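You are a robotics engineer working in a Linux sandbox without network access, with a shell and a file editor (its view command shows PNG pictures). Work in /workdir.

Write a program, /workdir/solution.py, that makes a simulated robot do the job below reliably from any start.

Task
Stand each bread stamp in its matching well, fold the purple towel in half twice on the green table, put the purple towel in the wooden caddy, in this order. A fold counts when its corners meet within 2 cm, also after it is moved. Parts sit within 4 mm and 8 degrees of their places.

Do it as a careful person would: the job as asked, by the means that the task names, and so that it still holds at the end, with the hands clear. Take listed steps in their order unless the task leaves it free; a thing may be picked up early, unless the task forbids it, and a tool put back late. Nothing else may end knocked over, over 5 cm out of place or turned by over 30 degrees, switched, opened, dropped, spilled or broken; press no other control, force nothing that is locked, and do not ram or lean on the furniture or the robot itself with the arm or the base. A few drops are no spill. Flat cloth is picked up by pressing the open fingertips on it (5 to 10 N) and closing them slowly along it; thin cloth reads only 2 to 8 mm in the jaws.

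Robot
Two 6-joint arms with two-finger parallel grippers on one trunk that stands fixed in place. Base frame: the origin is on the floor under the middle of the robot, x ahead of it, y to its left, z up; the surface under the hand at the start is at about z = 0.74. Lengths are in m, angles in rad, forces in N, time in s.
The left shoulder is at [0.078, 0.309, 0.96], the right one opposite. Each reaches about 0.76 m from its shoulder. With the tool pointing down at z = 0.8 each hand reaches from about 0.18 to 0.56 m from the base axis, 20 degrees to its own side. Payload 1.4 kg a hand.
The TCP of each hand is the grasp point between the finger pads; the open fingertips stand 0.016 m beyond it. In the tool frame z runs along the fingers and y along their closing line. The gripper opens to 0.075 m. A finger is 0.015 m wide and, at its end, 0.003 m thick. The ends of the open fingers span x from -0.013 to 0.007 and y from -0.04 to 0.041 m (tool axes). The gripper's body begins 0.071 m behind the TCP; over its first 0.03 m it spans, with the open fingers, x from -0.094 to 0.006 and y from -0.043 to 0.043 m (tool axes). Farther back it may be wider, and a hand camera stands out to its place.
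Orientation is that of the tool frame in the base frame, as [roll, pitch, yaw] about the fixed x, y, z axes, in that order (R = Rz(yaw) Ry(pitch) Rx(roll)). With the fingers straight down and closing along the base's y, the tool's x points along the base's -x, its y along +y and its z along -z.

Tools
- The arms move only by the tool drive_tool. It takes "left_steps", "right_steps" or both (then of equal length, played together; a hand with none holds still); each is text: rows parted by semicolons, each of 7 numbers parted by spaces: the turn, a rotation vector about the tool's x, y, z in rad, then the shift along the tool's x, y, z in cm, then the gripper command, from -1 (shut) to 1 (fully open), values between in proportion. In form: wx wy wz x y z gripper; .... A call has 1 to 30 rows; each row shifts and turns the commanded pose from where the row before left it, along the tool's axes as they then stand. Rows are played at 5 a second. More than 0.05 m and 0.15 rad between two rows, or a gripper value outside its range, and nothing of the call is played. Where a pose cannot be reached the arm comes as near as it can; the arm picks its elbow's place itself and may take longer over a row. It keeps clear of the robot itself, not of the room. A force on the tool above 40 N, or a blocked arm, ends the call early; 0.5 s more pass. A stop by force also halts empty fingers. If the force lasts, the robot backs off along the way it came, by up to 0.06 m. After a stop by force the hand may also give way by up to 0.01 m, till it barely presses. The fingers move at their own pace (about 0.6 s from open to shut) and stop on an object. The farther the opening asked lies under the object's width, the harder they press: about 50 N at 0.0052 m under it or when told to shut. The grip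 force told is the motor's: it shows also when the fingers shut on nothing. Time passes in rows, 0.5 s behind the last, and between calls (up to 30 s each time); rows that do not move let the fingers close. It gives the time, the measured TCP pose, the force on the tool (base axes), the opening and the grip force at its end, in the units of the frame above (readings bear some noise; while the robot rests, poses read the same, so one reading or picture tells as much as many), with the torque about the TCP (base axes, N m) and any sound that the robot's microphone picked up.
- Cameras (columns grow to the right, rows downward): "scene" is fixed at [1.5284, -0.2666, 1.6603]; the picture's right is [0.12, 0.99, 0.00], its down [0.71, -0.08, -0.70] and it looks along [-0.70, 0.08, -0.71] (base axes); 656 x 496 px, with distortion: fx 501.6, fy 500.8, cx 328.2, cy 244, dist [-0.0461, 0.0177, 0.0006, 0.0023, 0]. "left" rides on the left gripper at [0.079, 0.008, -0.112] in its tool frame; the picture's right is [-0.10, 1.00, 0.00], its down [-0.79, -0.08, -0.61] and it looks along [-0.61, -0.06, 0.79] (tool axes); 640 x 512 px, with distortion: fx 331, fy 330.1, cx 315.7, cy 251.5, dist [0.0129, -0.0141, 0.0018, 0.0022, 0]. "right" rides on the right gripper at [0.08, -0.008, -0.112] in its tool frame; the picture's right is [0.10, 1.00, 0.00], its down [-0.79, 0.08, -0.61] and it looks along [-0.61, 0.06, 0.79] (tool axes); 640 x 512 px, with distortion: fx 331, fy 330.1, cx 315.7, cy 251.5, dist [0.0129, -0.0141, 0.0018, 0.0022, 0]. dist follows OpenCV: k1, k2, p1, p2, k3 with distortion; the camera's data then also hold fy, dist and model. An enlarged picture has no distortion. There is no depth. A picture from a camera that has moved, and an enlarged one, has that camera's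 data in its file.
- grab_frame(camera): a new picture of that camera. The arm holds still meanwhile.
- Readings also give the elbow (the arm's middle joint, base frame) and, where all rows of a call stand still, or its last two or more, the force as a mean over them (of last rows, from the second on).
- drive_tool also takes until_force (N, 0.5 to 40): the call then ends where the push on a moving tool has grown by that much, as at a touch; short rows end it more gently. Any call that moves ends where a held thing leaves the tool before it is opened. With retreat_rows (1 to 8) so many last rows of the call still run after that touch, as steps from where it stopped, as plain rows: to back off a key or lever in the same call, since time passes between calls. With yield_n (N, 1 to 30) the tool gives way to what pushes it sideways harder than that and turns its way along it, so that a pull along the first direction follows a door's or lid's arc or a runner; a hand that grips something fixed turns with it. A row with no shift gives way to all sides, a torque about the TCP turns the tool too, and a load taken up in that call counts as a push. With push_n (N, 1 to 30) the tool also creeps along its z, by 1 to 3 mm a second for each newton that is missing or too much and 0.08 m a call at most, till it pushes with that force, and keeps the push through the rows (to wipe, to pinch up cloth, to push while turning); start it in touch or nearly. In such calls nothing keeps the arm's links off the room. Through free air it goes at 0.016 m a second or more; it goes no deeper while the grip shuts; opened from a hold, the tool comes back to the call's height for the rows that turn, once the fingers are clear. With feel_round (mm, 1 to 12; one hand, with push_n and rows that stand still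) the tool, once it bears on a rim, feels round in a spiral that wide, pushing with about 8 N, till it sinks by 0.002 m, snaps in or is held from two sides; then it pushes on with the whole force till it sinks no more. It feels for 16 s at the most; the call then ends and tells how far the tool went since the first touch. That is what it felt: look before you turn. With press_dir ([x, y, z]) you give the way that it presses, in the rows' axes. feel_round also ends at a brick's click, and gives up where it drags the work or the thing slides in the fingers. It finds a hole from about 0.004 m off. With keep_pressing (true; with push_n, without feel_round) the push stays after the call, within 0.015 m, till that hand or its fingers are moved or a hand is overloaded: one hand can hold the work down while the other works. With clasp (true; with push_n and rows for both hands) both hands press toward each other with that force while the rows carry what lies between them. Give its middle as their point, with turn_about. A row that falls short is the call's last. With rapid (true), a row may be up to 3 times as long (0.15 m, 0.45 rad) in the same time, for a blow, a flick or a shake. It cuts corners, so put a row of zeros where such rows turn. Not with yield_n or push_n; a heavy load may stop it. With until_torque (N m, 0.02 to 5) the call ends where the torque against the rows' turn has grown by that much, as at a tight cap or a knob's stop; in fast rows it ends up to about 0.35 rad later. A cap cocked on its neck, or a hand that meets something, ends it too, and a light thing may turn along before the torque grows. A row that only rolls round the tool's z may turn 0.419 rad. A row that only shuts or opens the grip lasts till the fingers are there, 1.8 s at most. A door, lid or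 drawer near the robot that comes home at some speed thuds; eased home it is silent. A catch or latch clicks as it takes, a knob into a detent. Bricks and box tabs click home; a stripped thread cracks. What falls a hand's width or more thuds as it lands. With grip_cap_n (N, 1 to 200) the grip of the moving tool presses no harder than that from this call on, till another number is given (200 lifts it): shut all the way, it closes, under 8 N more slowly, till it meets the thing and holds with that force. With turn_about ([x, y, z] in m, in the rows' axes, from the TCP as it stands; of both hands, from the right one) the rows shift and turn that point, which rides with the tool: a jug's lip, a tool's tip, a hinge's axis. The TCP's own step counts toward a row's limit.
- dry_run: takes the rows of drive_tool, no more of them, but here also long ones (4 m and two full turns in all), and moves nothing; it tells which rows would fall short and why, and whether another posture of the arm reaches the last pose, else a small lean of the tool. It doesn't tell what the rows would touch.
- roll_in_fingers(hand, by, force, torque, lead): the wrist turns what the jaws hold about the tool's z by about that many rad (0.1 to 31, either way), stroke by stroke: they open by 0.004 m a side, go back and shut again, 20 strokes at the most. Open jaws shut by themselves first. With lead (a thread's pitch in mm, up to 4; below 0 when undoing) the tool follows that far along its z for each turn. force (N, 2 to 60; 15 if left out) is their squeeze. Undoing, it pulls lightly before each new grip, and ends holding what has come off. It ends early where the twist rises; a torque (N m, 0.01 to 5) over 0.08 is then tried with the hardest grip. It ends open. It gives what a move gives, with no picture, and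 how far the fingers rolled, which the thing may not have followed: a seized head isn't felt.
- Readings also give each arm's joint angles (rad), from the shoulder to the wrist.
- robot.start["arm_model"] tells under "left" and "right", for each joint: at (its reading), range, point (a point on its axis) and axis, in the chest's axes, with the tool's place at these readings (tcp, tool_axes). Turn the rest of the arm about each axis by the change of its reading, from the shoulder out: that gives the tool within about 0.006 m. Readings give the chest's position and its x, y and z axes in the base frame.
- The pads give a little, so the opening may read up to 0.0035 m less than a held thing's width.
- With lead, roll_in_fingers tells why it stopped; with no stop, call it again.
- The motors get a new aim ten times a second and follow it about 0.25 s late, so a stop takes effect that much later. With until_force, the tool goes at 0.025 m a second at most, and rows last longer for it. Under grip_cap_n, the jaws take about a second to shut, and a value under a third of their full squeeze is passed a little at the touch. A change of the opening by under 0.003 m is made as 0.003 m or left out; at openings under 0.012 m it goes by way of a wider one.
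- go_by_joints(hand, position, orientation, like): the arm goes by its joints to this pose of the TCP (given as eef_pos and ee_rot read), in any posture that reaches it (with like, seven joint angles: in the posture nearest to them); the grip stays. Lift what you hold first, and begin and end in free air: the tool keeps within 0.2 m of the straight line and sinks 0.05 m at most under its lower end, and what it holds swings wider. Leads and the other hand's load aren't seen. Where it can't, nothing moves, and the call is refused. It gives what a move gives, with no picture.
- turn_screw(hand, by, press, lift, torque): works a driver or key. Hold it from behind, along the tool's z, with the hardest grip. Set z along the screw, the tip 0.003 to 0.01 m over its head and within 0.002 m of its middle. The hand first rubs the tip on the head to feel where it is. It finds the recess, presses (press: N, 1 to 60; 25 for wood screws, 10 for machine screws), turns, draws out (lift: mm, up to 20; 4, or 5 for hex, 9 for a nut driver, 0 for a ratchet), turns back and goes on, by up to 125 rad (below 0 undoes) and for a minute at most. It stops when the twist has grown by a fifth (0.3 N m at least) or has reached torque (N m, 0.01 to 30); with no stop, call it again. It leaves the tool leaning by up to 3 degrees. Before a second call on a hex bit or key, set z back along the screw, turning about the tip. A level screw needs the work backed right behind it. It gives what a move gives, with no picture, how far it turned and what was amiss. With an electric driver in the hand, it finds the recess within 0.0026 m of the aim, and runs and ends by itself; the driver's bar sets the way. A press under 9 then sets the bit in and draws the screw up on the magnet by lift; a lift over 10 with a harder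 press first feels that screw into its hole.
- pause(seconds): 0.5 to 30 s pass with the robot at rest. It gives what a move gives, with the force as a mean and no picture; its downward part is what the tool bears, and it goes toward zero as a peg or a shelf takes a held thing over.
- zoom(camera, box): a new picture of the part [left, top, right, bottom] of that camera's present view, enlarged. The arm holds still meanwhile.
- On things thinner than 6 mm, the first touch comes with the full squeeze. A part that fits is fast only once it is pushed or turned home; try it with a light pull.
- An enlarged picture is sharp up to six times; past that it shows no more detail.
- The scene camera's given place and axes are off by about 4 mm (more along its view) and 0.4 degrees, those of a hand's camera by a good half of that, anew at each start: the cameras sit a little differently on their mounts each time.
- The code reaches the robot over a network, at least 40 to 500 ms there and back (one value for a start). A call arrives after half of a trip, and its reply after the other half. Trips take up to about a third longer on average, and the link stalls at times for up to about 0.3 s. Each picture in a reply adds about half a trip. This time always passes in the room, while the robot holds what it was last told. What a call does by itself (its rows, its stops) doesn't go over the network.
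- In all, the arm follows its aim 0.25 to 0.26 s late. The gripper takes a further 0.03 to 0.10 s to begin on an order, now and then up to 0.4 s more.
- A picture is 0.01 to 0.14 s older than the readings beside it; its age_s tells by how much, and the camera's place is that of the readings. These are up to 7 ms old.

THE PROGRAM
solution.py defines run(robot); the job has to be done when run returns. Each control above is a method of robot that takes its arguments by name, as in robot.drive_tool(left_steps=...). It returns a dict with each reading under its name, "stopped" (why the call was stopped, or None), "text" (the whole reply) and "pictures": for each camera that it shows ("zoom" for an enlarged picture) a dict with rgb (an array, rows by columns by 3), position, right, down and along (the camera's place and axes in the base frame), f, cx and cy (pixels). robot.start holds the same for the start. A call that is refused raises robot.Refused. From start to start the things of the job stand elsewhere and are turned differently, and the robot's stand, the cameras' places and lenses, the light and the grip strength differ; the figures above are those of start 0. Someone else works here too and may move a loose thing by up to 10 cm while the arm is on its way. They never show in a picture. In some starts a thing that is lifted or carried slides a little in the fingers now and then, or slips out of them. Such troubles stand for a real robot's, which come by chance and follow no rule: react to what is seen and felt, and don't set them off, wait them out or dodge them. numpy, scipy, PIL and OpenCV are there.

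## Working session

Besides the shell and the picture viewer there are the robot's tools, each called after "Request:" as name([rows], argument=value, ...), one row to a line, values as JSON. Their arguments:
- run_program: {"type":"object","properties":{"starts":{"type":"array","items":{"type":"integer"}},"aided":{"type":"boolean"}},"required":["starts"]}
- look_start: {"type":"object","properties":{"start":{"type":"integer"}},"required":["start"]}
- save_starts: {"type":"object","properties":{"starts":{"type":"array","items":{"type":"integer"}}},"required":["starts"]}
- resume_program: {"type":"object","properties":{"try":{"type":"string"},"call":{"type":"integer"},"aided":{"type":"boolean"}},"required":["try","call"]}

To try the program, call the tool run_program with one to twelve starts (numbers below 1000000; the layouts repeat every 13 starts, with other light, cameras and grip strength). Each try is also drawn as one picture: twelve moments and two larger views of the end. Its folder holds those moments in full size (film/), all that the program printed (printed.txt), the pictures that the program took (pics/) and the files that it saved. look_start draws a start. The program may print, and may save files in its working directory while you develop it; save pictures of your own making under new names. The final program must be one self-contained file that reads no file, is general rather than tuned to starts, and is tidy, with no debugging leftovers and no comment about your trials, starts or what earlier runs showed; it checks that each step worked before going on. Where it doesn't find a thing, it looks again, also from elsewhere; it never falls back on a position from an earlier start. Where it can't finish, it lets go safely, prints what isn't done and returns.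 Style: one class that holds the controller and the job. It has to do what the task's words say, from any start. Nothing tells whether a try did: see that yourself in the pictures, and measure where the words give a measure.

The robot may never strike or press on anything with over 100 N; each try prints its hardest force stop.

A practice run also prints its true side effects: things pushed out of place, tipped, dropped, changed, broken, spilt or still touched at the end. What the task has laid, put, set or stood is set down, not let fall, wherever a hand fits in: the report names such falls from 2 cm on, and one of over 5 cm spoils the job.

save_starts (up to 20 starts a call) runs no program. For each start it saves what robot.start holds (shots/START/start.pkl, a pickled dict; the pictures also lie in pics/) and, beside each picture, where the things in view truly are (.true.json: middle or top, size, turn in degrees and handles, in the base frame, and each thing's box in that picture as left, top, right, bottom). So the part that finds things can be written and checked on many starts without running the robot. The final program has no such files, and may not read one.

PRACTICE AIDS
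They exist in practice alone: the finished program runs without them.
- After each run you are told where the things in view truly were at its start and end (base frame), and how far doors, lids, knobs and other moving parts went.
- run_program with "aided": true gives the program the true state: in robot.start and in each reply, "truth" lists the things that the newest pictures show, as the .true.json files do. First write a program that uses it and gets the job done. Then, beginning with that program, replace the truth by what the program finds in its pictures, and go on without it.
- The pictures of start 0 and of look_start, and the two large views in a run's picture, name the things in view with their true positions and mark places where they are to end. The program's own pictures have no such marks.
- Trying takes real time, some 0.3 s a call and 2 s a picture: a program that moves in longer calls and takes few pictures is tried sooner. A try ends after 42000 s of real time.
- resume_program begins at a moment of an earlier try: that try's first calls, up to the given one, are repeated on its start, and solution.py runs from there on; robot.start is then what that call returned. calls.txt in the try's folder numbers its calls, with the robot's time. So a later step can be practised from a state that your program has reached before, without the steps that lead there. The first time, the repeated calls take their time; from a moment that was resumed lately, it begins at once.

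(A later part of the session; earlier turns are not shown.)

```bash
cd /workdir; cat src/c_b_stamps.py; cat src/a_clear.py; cat src/a_stamps.py
```

```text
    # ---- handling the stamps

    def follow_caddy(self, scene):
        """Follows the caddy, and the stamps in it, to where a view from the scene camera shows it; returns how far that is."""
        old, moved, seated = self.caddy, Record(**vars(self.caddy)), self.seated()
        shift, score = best_shift(scene, moved, 60, seated)
        if score > 1.2 * best_shift(scene, moved, 2, seated)[1]:
            moved.t = on_level(scene, project(scene, moved.t) + shift, TABLE_Z)
        fit = align_flat([scene], moved, others=seated)
        self.note(caddy_share=fit.share, moved=moved.t - self.caddy.t, shift=shift, score=score)
        if fit.share < 0.35:
            self.find_caddy()
        elif np.linalg.norm(moved.t - old.t) > 0.002:
            self.caddy = moved
        self.stamps.update({stamp.kind: self.in_its_well(stamp.kind) for stamp in seated})
        return np.linalg.norm(self.caddy.t - old.t)

    def in_its_well(self, kind):
        return stamp_body(kind, np.eye(3), self.well(kind))

    def seated(self):
        return [stamp for stamp in self.stamps.values() if self.in_well(stamp)]

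    def within_search(self, points):
        """Whether these points lie over the part of the table where a stamp can be."""
        x, y, _ = np.moveaxis(points - self.table_corner, -1, 0)
        return (x > 0) & (x < 0.62) & (y > TABLE_LENGTH - 0.7) & (y < TABLE_LENGTH)

    def survey(self):
        """Finds the caddy, the board and every stamp; while one is missing, it looks from more sides and at what may be it."""
        self.park(LEFT)
        views = [self.scene_view(placed(self.caddy, np.array([0.04, 0.17, 0.03])), 0.78)]
        self.follow_caddy(views[0])
        self.board = board_body(*find_rectangle(views[0], (BOARD, WHITE, WOOD), (0.16, 0.04), TABLE_Z + 0.01, [self.caddy]))
        align_flat(views, self.board, others=[self.caddy])
        seated, self.stamps, doubtful = self.seated(), {}, []
        for beside, swerve, least in ((0.15, 1.2, 0.3), (0.15, -0.6, 0.3), (0.3, 0.4, 0.25), (0.05, 1.2, 0.2), (0.2, 0, 0.13)):
            point = max(doubtful, key=lambda stamp: stamp.score).t if doubtful else placed(self.caddy, beside * Y)
            with suppress(Trouble):
                views.append(self.look_at(LEFT, flat(point) + 0.03 * Z, 0.36, 0.4, swerve=swerve))
                self.fix_view(views[-1], seated)
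            doubtful = self.pick_out(views, least)
            if len(self.stamps) == len(WELLS):
                break

    def pick_out(self, views, least):
        """Notes the missing stamps that the views show in their wells, or elsewhere with this score; returns the doubtful finds."""
        for view in views:
            view.chance[:WOOD] *= self.within_search(on_level(view, np.indices(view.image.shape[1::-1], float).T, TABLE_Z + 0.03))
        doubtful = []
        for kind in (RED, BLUE, GREEN, WHITE, YELLOW):
            if kind not in self.stamps:
                at_home, others = self.in_its_well(kind), [*self.bodies(), beyond_body(self.table_corner)]
                score, stamp = score_stamp(views, at_home, others, (3, 2)), find_stamp(views, kind, others, self.within_search)
                self.note(kind=kind, score=stamp.score, seated=score, off=at_home.t - self.well(kind))
                if score > max(0.09, 0.4 * stamp.score) and self.in_well(at_home):
                    self.stamps[kind] = self.in_its_well(kind)
                elif stamp.score > least:
                    let_rest(views, stamp, others)
                    self.stamps[kind] = stamp
                elif stamp.score > 0.06:
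                    doubtful.append(stamp)
        return doubtful

    def fix_view(self, view, others=()):
        """Corrects the camera of a hand's picture by the caddy; returns whether that is seen well enough."""
        axes, origin = view.R, view.t
        fit = align_camera(view, self.caddy, 12, (0.015, 0.003), others)
        self.note(caddy=fit.share, count=fit.count, values=fit.values)
        if fit.share < 0.4 or fit.count < 100:
            view.R, view.t = axes, origin
        return view.t is not origin

    def go(self, *steps, pace=0.035):
        self.lead({LEFT: steps}, pace)

    def settle(self, step, back, within):
        """Brings the tool to a step from a little way back, till it truly rests there.

        The soft joints stop short by their friction, but alike each time that they come the same way.
        """
        for tries in range(4):
            self.go(step._replace(position=step.position + back, rows=2), step, pace=0.015)
            (position, axes), goal = self.pose(LEFT), self.goal[LEFT]
            miss = (position - goal.position) * [1, 1, 0.4]
            if tries > 1 and np.linalg.norm(miss) > 0.01:
                raise Trouble("something is in the left hand's way")
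            if tries == 3 or np.linalg.norm(miss) + 0.05 * np.linalg.norm(turn_between(axes, goal.axes)) < within:
                return
            self.trim[LEFT] = self.trim[LEFT] + (0.9 - 0.15 * tries) * (self.joints(LEFT, *goal[:2]) - self.joints(LEFT, position, axes)).clip(-0.04, 0.04)

    def raised(self, step, rise, hand=LEFT):
        """The step moved up, and toward the shoulder as far as the arm's reach asks for."""
        inward = unit(flat(shoulder(hand)) - flat(step.position))
        positions = step.position + rise * (Z + np.arange(0, 2, 0.1)[:, None] * inward)
        return step._replace(position=positions[(self.room(hand, positions, step.axes) > 0.02).argmax()])

    def travel(self, hand, end):
        """Leads a hand, with the stamp that it may hold, to a step by the lowest way that keeps clear."""
        self.trim[hand], start = np.zeros(6), self.goal[hand]
        end = end._replace(opening=start.opening if end.opening is None else end.opening, push=0.0)
        bodies, routes = self.bodies(self.held and self.held.kind), []
        for top in min(start.position[2], end.position[2]) + np.arange(0.01, 0.2, 0.02):
            up, down = (self.raised(step, max(0, top - step.position[2]), hand) for step in (start, end))
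            corners = [start, up, *self.sweep(hand, up, down), end]
            poses = [between(*pair, part) for pair in zip(corners, corners[1:]) for part in np.linspace(0, 1, 7)[1:]]
            positions, axes = np.array([pose.position for pose in poses]), np.array([pose.axes for pose in poses])
            gap = hand_gaps(positions, axes, end.opening if self.held is None else self.width(hand), bodies)
            if self.held:
                gap = np.minimum(gap, gaps(positions[:, None] + stamp_points(self.held) @ axes.transpose(0, 2, 1), bodies).min(1))
            away = np.minimum(*(np.linalg.norm(positions - step.position, axis=1) for step in (start, end)))
            lack = (np.minimum(0.014, 0.3 * away) - gap).max() + 10 * max(0, -self.room(hand, positions, axes).min())
            routes.append((max(lack, 0) + 0.001 * top, corners))
            if lack <= 0:
                break
        self.note(routes=len(routes), lack=lack)
        self.lead({hand: min(routes, key=lambda route: route[0])[1][1:]}, 0.028 if self.held else 0.04)

    def see_held(self, view):
        """Notes how the stamp sits in the hand, if a picture shows that well enough; returns it as it hangs in the room."""
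        pose, others, fits = self.pose(LEFT), self.bodies(self.held.kind), []
        for swing, slide in product((0, 0.2, -0.2, 0.45, -0.45), (0, 0.008, -0.008, 0.017)):
            stamp = carried(self.held, HAND, (pose[0], pose[1] @ turn(swing * Y)))
            stamp.t = stamp.t - slide * stamp.R[:, 2]
            fit = align_stamp([view], stamp, others, (10, 5, 3, 2), 0.002, 0.1)
            fits.append((fit.share * (fit.count > 25) - 0.1 * abs(swing) - 3 * abs(slide), stamp))
            if fits[0][0] > 0.4:
                break
        stamp = max([(0.2, carried(self.held, HAND, pose)), *fits], key=lambda fit: fit[0])[1]
        self.note(held=max(fit[0] for fit in fits), first=fits[0][0], count=fit.count)
        if self.width(LEFT) < 0.012:
            raise Trouble(f"the {STAMP_NAMES[stamp.kind]} stamp has left the hand")
        self.held = carried(stamp, pose, HAND)
        return stamp

    def take(self, stamp, grasp):
        """Looks at a stamp from close by, grips it where it is now and lifts it."""
        step, others, failed = grasp.step, self.bodies(stamp.kind), self.failed_grasps[stamp.kind]
        failed.append(step.axes)
        self.travel(LEFT, step._replace(position=step.position + HOVER * backing(step.axes)))
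        view, seen = self.hand_view(LEFT), stamp_body(stamp.kind, stamp.R, stamp.t)
        seen.t = seen.t + view.R[:, :2] @ best_shift(view, seen, 20, others)[0] / view.K[0, 0] * np.linalg.norm(seen.t - view.t)
        fit = align_stamp([view], seen, others, (6, 4, 2), 0.002, [0.01, 0.01, 0.05])
        self.note(seen=fit.share, count=fit.count, shift=seen.t - stamp.t, way=seen.R[:, 2], novel=novelty([view], seen, others))
        if fit.share < 0.35 / len(failed) or seen.R[:, 2] @ stamp.R[:, 2] < 0.97 or novelty([view], seen, others) < 0.1:
            raise Trouble(f"the {STAMP_NAMES[stamp.kind]} stamp is not where it was")
        self.stamps[stamp.kind] = seen
        spin = turn(np.cross(stamp.R[:, 2], seen.R[:, 2]))
        position, axes = seen.t + spin @ (step.position - stamp.t), spin @ step.axes
        self.settle(Step(position + 0.012 * backing(axes), axes), 0.03 * backing(axes), 0.003)
        self.go(Step(position - 0.002 * Z))
        self.held = carried(seen, self.pose(LEFT), HAND)
        self.held.t[1] -= placed(self.held, grasp.along * Z)[1]
        self.go(Step(opening=0.0), Step(rows=1))
        if self.width(LEFT) < 0.012:
            self.held = None
            raise Trouble(f"the fingers missed the {STAMP_NAMES[stamp.kind]} stamp")
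        self.trim[LEFT] = np.zeros(6)
        self.go(self.raised(self.goal[LEFT], 0.035), pace=0.018)
        failed.pop()

    def put(self, goals, upright, opening):
        """Carries the stamp over one of the goals, aims it there by the hand's picture and sets it down."""
        stamp = self.see_held(self.hand_view(LEFT)) if upright else carried(self.held, HAND, self.pose(LEFT))
        placings = self.placings(stamp, Step(*self.pose(LEFT), opening), goals, upright)
        if not placings:
            raise Trouble(f"the {STAMP_NAMES[stamp.kind]} stamp sits badly in the hand")
        step, goal, into_well = placings[0].step, placings[0].goal, covers(self.caddy, placings[0].goal)
        rise = 0.023 if into_well else 0.008
        self.travel(LEFT, self.raised(step, rise + 0.012))
        for _ in range(5):
            position, axes = self.pose(LEFT)
            if upright:
                view, up = self.hand_view(LEFT), Z
                stamp = self.see_held(view)
                if into_well:
                    goal, up = self.see_well(view, stamp)
                spin = turn(np.cross(stamp.R[:, 2], up))
                step = Step(goal + spin @ (position - stamp.t), spin @ axes)
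                self.note(fix=step.position + rise * Z - position, spin=turn_between(axes, step.axes))
            self.settle(step._replace(position=step.position + rise * Z), 0.02 * Z, 0.0013 if into_well else 0.004)
            if np.linalg.norm(turn_between(axes, step.axes)) < 0.12:
                self.go(Step(step.position + 0.004 * Z), Step(step.position - 0.004 * Z), pace=0.008)
                self.note(over=self.pose(LEFT)[0] - step.position)
                if self.pose(LEFT)[0][2] < step.position[2] + 0.007:
                    return self.release(opening)
                self.go(self.raised(step, rise + 0.015))
        raise Trouble(f"the {STAMP_NAMES[stamp.kind]} stamp does not go down at its place")

    def see_well(self, view, stamp):
        """The bottom of a stamp's well and the way up from it, as seen from the hand that holds the stamp."""
        fixed = Record(**vars(view))
        if not self.fix_view(fixed, [stamp, *self.bodies(stamp.kind)[1:]]):
            raise Trouble("the caddy is not where it was")
        caddy = carried(self.caddy, (fixed.t, fixed.R), (view.t, view.R))
        return placed(caddy, WELLS[stamp.kind]), caddy.R[:, 2]

    def release(self, opening):
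        """Lets go of the stamp, backs off and checks that it stays as it was set."""
        stamp, (position, axes) = carried(self.held, HAND, self.pose(LEFT)), self.goal[LEFT][:2]
        kind, into_well = stamp.kind, np.linalg.norm(stamp.t - self.well(stamp.kind)) < 0.015
        self.stamps[kind], self.held = self.in_its_well(kind) if into_well else stamp, None
        self.go(Step(opening=opening), Step(position + 0.03 * backing(axes)), Step(position + HOVER * backing(axes)), pace=0.018)
        view, stamp, others = self.hand_view(LEFT), Record(**vars(self.stamps[kind])), self.bodies(kind)
        if into_well:
            self.fix_view(view, self.bodies()[1:])
        fit = align_stamp([view], stamp, others, (10, 5, 3, 2), 0.002, 0.05)
        self.note(left=fit.share, count=fit.count, values=fit.values, well=stamp.t - self.well(kind))
        if fit.share < 0.35 or into_well and not self.in_well(stamp):
            raise Trouble(f"the {STAMP_NAMES[kind]} stamp did not stay as it was set")
        if not into_well:
            let_rest([view], stamp, others)
            self.stamps[kind] = stamp

    def set_stamp_down(self):
        """Puts a stamp that the left hand may still hold on the table, if need be right where it is."""
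        for upright in (True, False):
            if self.held and self.width(LEFT) > 0.012:
                with suppress(Trouble):
                    self.put(self.free_spots(self.held.kind), upright, 0.06)
        if self.held and self.width(LEFT) > 0.012:
            height = stamp_points(carried(self.held, HAND, self.pose(LEFT)))[:, 2].min() - TABLE_Z
            with suppress(Trouble):
                self.drive({LEFT: [Step(self.goal[LEFT].position - height * Z)]}, until_force=8)
        self.held = None

    def clear_hand(self, hand):
        """Opens a hand as far as it takes to let go, and lifts it clear."""
        self.trim[hand], step = np.zeros(6), self.goal[hand]
        steps = [Step(opening=max(step.opening, min(FULL_OPENING, self.width(hand) + 0.018)))]
        if step.position[2] < TABLE_Z + 0.12:
            step = self.raised(step._replace(position=step.position - 0.025 * step.axes[:, 2], opening=None, push=0.0), 0.025, hand)
            steps += [step, self.raised(step, max(0, TABLE_Z + 0.19 - step.position[2]), hand)]
        with suppress(Trouble):
            self.drive({hand: steps}, 0.025)

    def stand_stamps(self):
        """Brings every stamp into its well, and looks at all of them again after a mishap and at the end."""
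        for _ in range(4):
            try:
                self.survey()
                if len(self.seated()) == len(WELLS):
                    return self.park(LEFT)
                for _ in range(12):
                    waiting = [stamp for stamp in self.stamps.values() if not self.in_well(stamp)]
                    if waiting:
                        move = self.next_move(waiting)
                        self.take(move.stamp, move.grasp)
                        self.put(move.goals, move.upright, move.grasp.step.opening)
            except Trouble as trouble:
                print(f"Looking again: {trouble}.")
            self.set_stamp_down()
            self.clear_hand(LEFT)
        raise Trouble("not every stamp stands in its well")


# ---------------------------------------------------------------- keeping clear

def hand_points(opening):
    """Points on the fingers, the gripper's body and the camera, in the tool's frame."""
    points = []
    for z, back, thickness in FINGER_SECTIONS:
        for x, y in product(np.linspace(back, 0.008, int((0.008 - back) / 0.013) + 2), opening / 2 + np.array([0, thickness])):
            points += [(x, y, z), (x, -y, z)]
    points += product(np.linspace(-0.094, 0.006, 8), np.linspace(-0.043, 0.043, 6), [-0.071])
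    points += product((-0.094, 0.006), np.linspace(-0.043, 0.043, 6), [-0.087])
    points += product(np.linspace(-0.015, 0.07, 8), (-0.008, 0.008), [-0.117])
    points += [(x, y, z) for x, z in ((0.073, -0.12), (0.092, -0.107), (0.103, -0.124)) for y in (-0.02, -0.007, 0.007, 0.02)]
    return np.array(points)


def stamp_points(stamp):
    """Points on a stamp's surface."""
    rings = [[radius * level(angle) + along * Z for angle in np.arange(12) * np.pi / 6] for radius, along in stamp_profile(stamp.kind)]
    return placed(stamp, np.vstack([rings[i] for i in (1, 3, 6, 8, 10)]))


def gaps(points, bodies):
    """Roughly how far points stay from the table and from these bodies, up to 2 cm."""
    gap = np.minimum(points[..., 2] - TABLE_Z, 0.02)
    for body in bodies:
        near = points[..., 2] < body.t[2] + (0.05 if len(body.boxes) else 0.115)
        local = (points[near] - body.t) @ body.R
        if len(body.boxes):
            found = np.maximum(body.boxes[:, :3] - local[:, None], local[:, None] - body.boxes[:, 3:6]).max(2).min(1)
        else:
            radius, along = stamp_profile(body.kind)[1:-1].T
            found = np.maximum(np.hypot(*local.T[:2]) - np.interp(local[:, 2], along, radius), abs(local[:, 2] - 0.046) - 0.046)
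        gap[near] = np.minimum(gap[near], found)
    return gap


def hand_gaps(positions, axes, opening, bodies):
    """How far the hand stays from everything at each pose; its fingertips may come down to what a thing lies on."""
    points = hand_points(opening)
    return gaps(positions[:, None] + points @ axes.transpose(0, 2, 1) + 0.01 * (points[:, 2:] > -0.015) * Z, bodies).min(1)


def backing(axes):
    """The way along which the open fingers leave a stamp, and come to it."""
    return unit(Z - axes[..., 2])


# ---------------------------------------------------------------- finding the stamps

def axes_along(way):
    """The least turn that takes z to this direction."""
    normal = np.cross(Z, way)
    return turn(normal / (np.linalg.norm(normal) + 1e-12) * np.arccos(np.clip(way[2], -1, 1)))


def lowest_point(kind, ways):
    """How far above its origin a stamp ends downward, for these directions from its head to its handle."""
    radius, along = stamp_profile(kind).T
    return (along * ways[..., 2:] - radius * np.hypot(ways[..., :1], ways[..., 1:2])).min(-1)


def resting_way(kind, angle):
    """The direction from head to handle of a stamp that lies flat."""
    return unit(level(angle) - (HEAD_RADIUS[kind] - 0.0124) / 0.06 * Z)


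def stamp_likeness(views, kind, origins, ways):
    """How well the views' colours suit a stamp at each of these origins and directions."""
    r, total = HEAD_RADIUS[kind], 0
    band = np.array([[0.022, r * np.sin(angle), r * np.cos(angle)] for angle in np.linspace(-1, 1, 5)])
    wood = np.array([[0.031, 0, 0.6 * r], [0.045, 0, 0], [0.06, 0, 0], [0.075, 0.008, 0], [0.075, -0.008, 0], [0.087, 0, 0]])
    beside = np.array([[0.055, 0.017, 0], [0.055, -0.017, 0], [0.08, 0.018, 0], [0.08, -0.018, 0], [0.102, 0, 0],
                       [0.02, r + 0.005, 0], [0.02, -r - 0.005, 0]])
    for view in views:
        side = unit(np.cross(ways, view.t - origins))
        frames = np.stack([ways, side, np.cross(side, ways)], 1)
        banded, wooden, clear = (project(view, origins[:, None] + points @ frames) for points in (band, wood, beside))
        banded = (chance_at(view, kind, banded).mean(1) - 0.5 * chance_at(view, kind, np.hstack([wooden[:, 1:], clear])).mean(1)).clip(0)
        wooden = (chance_at(view, WOOD, wooden) + 0.5 * chance_at(view, YELLOW, wooden) - 0.3 * chance_at(view, BOARD, wooden)).clip(0, 1)
        end_on = (unit(view.t - origins) * ways).sum(1) ** 4
        total += (0.1 + banded) * wooden.mean(1) ** 2 * (1.3 - (1 - end_on) * chance_at(view, WOOD, clear).mean(1))
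    return total


def novelty(views, stamp, others):
    """How much better a stamp explains the pixels that it covers than what is known to lie behind it; 0 for no better."""
    wood, band = [], []
    for view in views:
        rim = project(view, stamp_points(stamp))
        pixels = np.array(list(product(*np.linspace(rim.min(0), rim.max(0), 22).T)))
        _, colour, owner = cast(view, pixels, [stamp, *others])
        shown = (owner == 0) & (pixels > 0).all(1) & (pixels < view.image.shape[1::-1]).all(1)
        pixels, banded = pixels[shown], colour[shown] == stamp.kind
        behind = cast(view, pixels, others)[1]
        wood += list((chance_at(view, WOOD, pixels) - chance_at(view, behind, pixels))[~banded & (behind >= 0)])
        band += list((chance_at(view, stamp.kind, pixels) * (behind != stamp.kind))[banded & (behind >= 0)])
    return max(0, 1.5 * sum(wood) / (len(wood) + 40) + 0.7 * sum(band) / (len(band) + 10))


def stamp_guesses(views, kind, others, allowed):
    """Likely poses of a stamp: its band is put on streaks of its colour, and its handle every way that it can rest."""
    ways = [Z] + [resting_way(kind, angle) for angle in np.arange(0, 6.2, 0.2)]
    ways = np.array(ways + [turn(tilt * level(angle)) @ Z for tilt in (0.35, 1.0, 1.3, 1.9) for angle in np.arange(0, 6.2, 0.4 / np.sin(tilt))])
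    origins, guesses = [], []
    for view in views:
        streak = (cv2.blur(view.chance[kind], (3, 3)) - 1.5 * cv2.blur(view.chance[kind], (25, 25)))[::2, ::2]
        pixels = 2.0 * np.argwhere(streak > 0.12)[np.argsort(-streak[streak > 0.12]), ::-1]
        pixels = pixels[allowed(on_level(view, pixels, TABLE_Z + 0.025))]
        _, colours, owners = zip(*(cast(view, pixels + step, others) for step in ([0, 0], [2, 0], [-2, 0], [0, 2], [0, -2])))
        pixels = pixels[(np.array(colours) != kind).all(0) & ~np.isin(owners[0], [i for i, body in enumerate(others) if not len(body.boxes)])][:300]
        sight = unit(rays(view, pixels))[:, None]
        front = 0.022 * ways + HEAD_RADIUS[kind] * unit(np.cross(ways, np.cross(ways, sight)))
        for floor in TABLE_Z + np.array([0, 0.01]):
            depth = (floor - lowest_point(kind, ways) + front[..., 2] - view.t[2]) / sight[..., 2]
            origins.append((view.t + depth[..., None] * sight - front).reshape(-1, 3))
    origins = np.vstack(origins)
    ways = np.tile(ways, (len(origins) // len(ways), 1))
    scores = stamp_likeness(views, kind, origins, ways) * allowed(origins + 0.01 * ways) * allowed(origins + 0.07 * ways) * np.where(ways[:, 2] == 1, 1.2, 1)
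    least = max(0.015, 0.25 * scores.max(initial=0))
    while len(guesses) < 40 and scores.max(initial=0) > least:
        origin, way = origins[scores.argmax()], ways[scores.argmax()]
        stamp = stamp_body(kind, axes_along(way), origin)
        guesses.append((scores.max() ** 0.5 * novelty(views, stamp, others) ** 2, stamp))
        scores *= (np.linalg.norm(origins - origin, axis=1) > 0.012) | (ways @ way < 0.95)
    return [stamp for score, stamp in sorted(guesses, key=lambda guess: -guess[0])[:5] if score]


def align_stamp(views, stamp, others, reaches, shift=0.004, spin=0.1):
    """Moves a stamp to where the views show it, as far as is likely for these spreads of its shift and its turn."""
    axes, middle = stamp.R, placed(stamp, 0.05 * Z)

    def put(values):
        stamp.R = turn(values[3:]) @ axes
        stamp.t = middle + values[:3] - 0.05 * stamp.R[:, 2]

    return align(views, stamp, put, np.zeros(6), np.r_[shift * np.ones(3), spin * np.ones(3)], reaches, others)


def let_rest(views, stamp, others):
    """Makes a stamp that nearly stands or lies flat do so exactly, on what is under it."""
    middle, way = placed(stamp, 0.05 * Z), stamp.R[:, 2]
    floor = TABLE_Z + max([body.boxes[0, 5] for body in others if len(body.boxes) and covers(body, stamp.t + 0.02 * way)], default=0)
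    for wanted in (Z, resting_way(stamp.kind, heading(way))):
        if wanted @ way > 0.993 and abs(stamp.t[2] + lowest_point(stamp.kind, way) - floor) < 0.007:
            stamp.R, stamp.t = axes_along(wanted), flat(middle - 0.05 * wanted) + (floor - TABLE_Z - lowest_point(stamp.kind, wanted)) * Z
            align_stamp(views, stamp, others, (5, 2), [0.005, 0.005, 1e-6], [1e-5, 1e-5, 0.1])


def score_stamp(views, stamp, others, reaches):
    """Fits a stamp to the views; returns how well its outline and its colours then suit them."""
    share = align_stamp(views, stamp, others, reaches).share
    return share ** 2 * stamp_likeness(views, stamp.kind, stamp.t[None], stamp.R[None, :, 2])[0] ** 0.5 * novelty(views, stamp, others)


def find_stamp(views, kind, others, allowed):
    """The stamp of this kind that suits the views best, with its score."""
    guesses = stamp_guesses(views, kind, others, allowed)
    for stamp in guesses:
        stamp.score = score_stamp(views, stamp, others, (6, 4, 2))
    return max(guesses, key=lambda stamp: stamp.score, default=Record(score=0))
```

```bash
cd /workdir; ls runs | tail -8; cat src/e90.py; cat src/dev_tail.py | head -60; for d in runs/183_*; do echo $d; ls $d; done | head -30
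```

```text
182_start1018
182_start1023
183_start1019
183_start1020
183_start1024
183_start1026
183_start1027
183_start1029
class Lite(Job):
    def __init__(s, robot): super().__init__(Spy(robot))
    save, load, note = Dev.save, Dev.load, Dev.note
    def drive(s, *a, **k):
        r = super().drive(*a, **k)
        if s.overview is not None: s.save()
        return r
    def raw(s, *a, **k): pass
    peek = raw
    show = Dev.show
    def attempt(s, step):
        log('=====', step.__name__, s.robot.n, 't', s.reading['clock'], 'real', round(time.time() - T0)); return super().attempt(step)
    def hand_view(s, hand): return keep(s, super().hand_view(hand), hand)
    def scene_view(s, *a): return keep(s, super().scene_view(*a), 'scene')
    def take(s, stamp, grasp):
        log('TAKE #%d' % s.robot.n, stamp.kind, 'cost %.2f' % grasp.cost, grasp.along, desc(grasp.step.axes)); super().take(stamp, grasp)
    def calibrate(s):
        super().calibrate(); log('CAL', s.caddy.t, heading(s.caddy.R[:, 0]), s.table_corner, 'chi', (s.fit_log.fun[39:] ** 2).mean().round(2))
def run(robot):
    j = Lite(robot); j.run(); log('real', time.time() - T0)

import builtins, os, pickle, time
np.set_printoptions(precision=4, suppress=True, linewidth=170)
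def log(*a):
    with open('log.txt', 'a') as f: builtins.print(*a, file=f)
def things(r): return {t['name'] + ('_top' if 'top' in t else ''): t for t in r.get('truth', [])}
def start_no(): return int(os.getcwd().split('start')[-1].split('_')[0])
class Spy:
    def __init__(s, robot): s.r = robot; s.start = robot.start; s.Refused = robot.Refused; s.truth = things(robot.start); s.n = 0; s.pics = []
    def __getattr__(s, name):
        def call(**kw):
            r = getattr(s.r, name)(**kw); s.n += 1; s.truth.update(things(r)); s.last = r
            x = [l for l in r['text'].split('\n') if not l.startswith(('left_', 'right_', 'chest', 'clock', 'left joints', 'right joints'))]
            if any(x) and name == "drive_tool": log('  TEXT', s.n, ' '.join(x)[:300])
            if 'out of reach' in r['text']: log('  ROWS', {k: str(v)[:300] for k, v in kw.items()}, r['text'])
            return r
        return call
class Dev(Job):
    def __init__(s, robot):
        super().__init__(Spy(robot))
    def drive(s, *a, **k):
        r = super().drive(*a, **k)
        if s.overview is not None: s.save()
        return r
    def show(s, *hands, tag=''):
        for h in hands:
            p, R = s.pose(h); g, G = s.goal[h][:2]
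            dq = joints_of(h, *s.read_pose(h))[0] - joints_of(h, *s.aim[h])[0]
            log(tag, '#%d' % s.robot.n, h[0], 't', s.reading['clock'], p, 'err', ((p - g) * 1000).round(1), np.degrees(G @ turn_between(G, R)).round(1), 'dq', (dq * 1000).round(), 'F', s.reading[h + '_force'], 'w', s.width(h), s.reading[h + '_grip_force'])
    def towel(s, tag=''):
        t = s.robot.truth['purple towel']
        C = np.array(t['own_corners']); D = np.linalg.norm(C[:, None] - C[None], axis=2)
        u = unit((np.array(t['centre']) - C.mean(0)) * [1, 1, 0]); a = turn(-0.62 * Z) @ u; rel = (C[:0:-1] - C[0]) @ np.array([a, -np.cross(a, Z), Z]).T
        if D.max() < 0.09: log('TOWEL', tag, '#%d' % s.robot.n, 'at', C[0].round(3), 'loop,closed,up', *(rel * 1000).round().astype(int), 'max', round(D.max() * 1000), 'top', t['top_z'], 'open', t['lies_open'])
        else: log('TOWEL', tag, '#%d' % s.robot.n, C.round(3).tolist(), '1-0, 2-3', *((C[[1, 2]] - C[[0, 3]]) * 1000).round().astype(int), 'top', t['top_z'], 'open', t['lies_open'])
        return C
    def save(s, name='state.pkl'):
        pickle.dump({k: v for k, v in s.__dict__.items() if k not in ('robot', 'reading', 'fit_log') and not k.startswith('overview')} | dict(goal={h: tuple(g) for h, g in s.goal.items()}, overview=Record(K=s.overview.K, R=s.overview.R, t=s.overview.t, image=np.zeros((*s.overview.image.shape[:2], 0)))), open('%03d_' % s.robot.n + name, 'wb'))
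    def load(s, f):
        d = pickle.load(open(f, 'rb')); s.__dict__.update(d)
        s.goal = {h: Step(*g) for h, g in d['goal'].items()}; s.overview.image = np.zeros((496, 656, 0))
    def z(s, p, w=0.6, tag=''):
        s.scene_view(np.array(p, float), w); return s.towel(tag)

def dry(j, plans):
    aim, goal = dict(j.aim), dict(j.goal)
    k = {h + '_steps': ';'.join(j.row_to(h, s._replace(opening=0.0)) for s in plans[h]) for h in plans}
    j.aim, j.goal = aim, goal
    return j.robot.dry_run(**k)
Dev.note = lambda s, **k: log('  note', '#%d' % s.robot.n, ' '.join(f'{a} {np.round(b, 4)}' for a, b in k.items()))
def _peek(s, p, tag, w=0.4):
    s.z(p, w, tag); log('    widths', s.width(LEFT), s.width(RIGHT))
Dev.peek = _peek
def _find_folded(s, *a, **k):
    P = Job.find_folded(s, *a, **k); s.towel('seen'); s.save(); return P
Dev.find_folded = _find_folded
def _bodies(s, without=None): return Job.bodies(s, without) + getattr(s, 'virtual', [])
Dev.bodies = _bodies
def fake_stamps(s):
    s.stamps = {}; s.virtual = [s.in_its_well(k) for k in range(5)]; s.board = board_body(s.caddy.R, placed(s.caddy, np.array([0.02, 0.21, 0])))
runs/183_start1019
002_scene.view
003_scene.view
004_right.view
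005_state.pkl
006_right.view
007_state.pkl
008_right.view
009_state.pkl
010_right.view
011_state.pkl
012_left.view
013_state.pkl
014_left.view
015_state.pkl
016_left.view
017_state.pkl
018_left.view
019_state.pkl
020_scene.view
021_scene.view
022_state.pkl
023_scene.view
024_state.pkl
025_left.view
026_state.pkl
027_left.view
028_state.pkl
029_state.pkl
030_state.pkl
```

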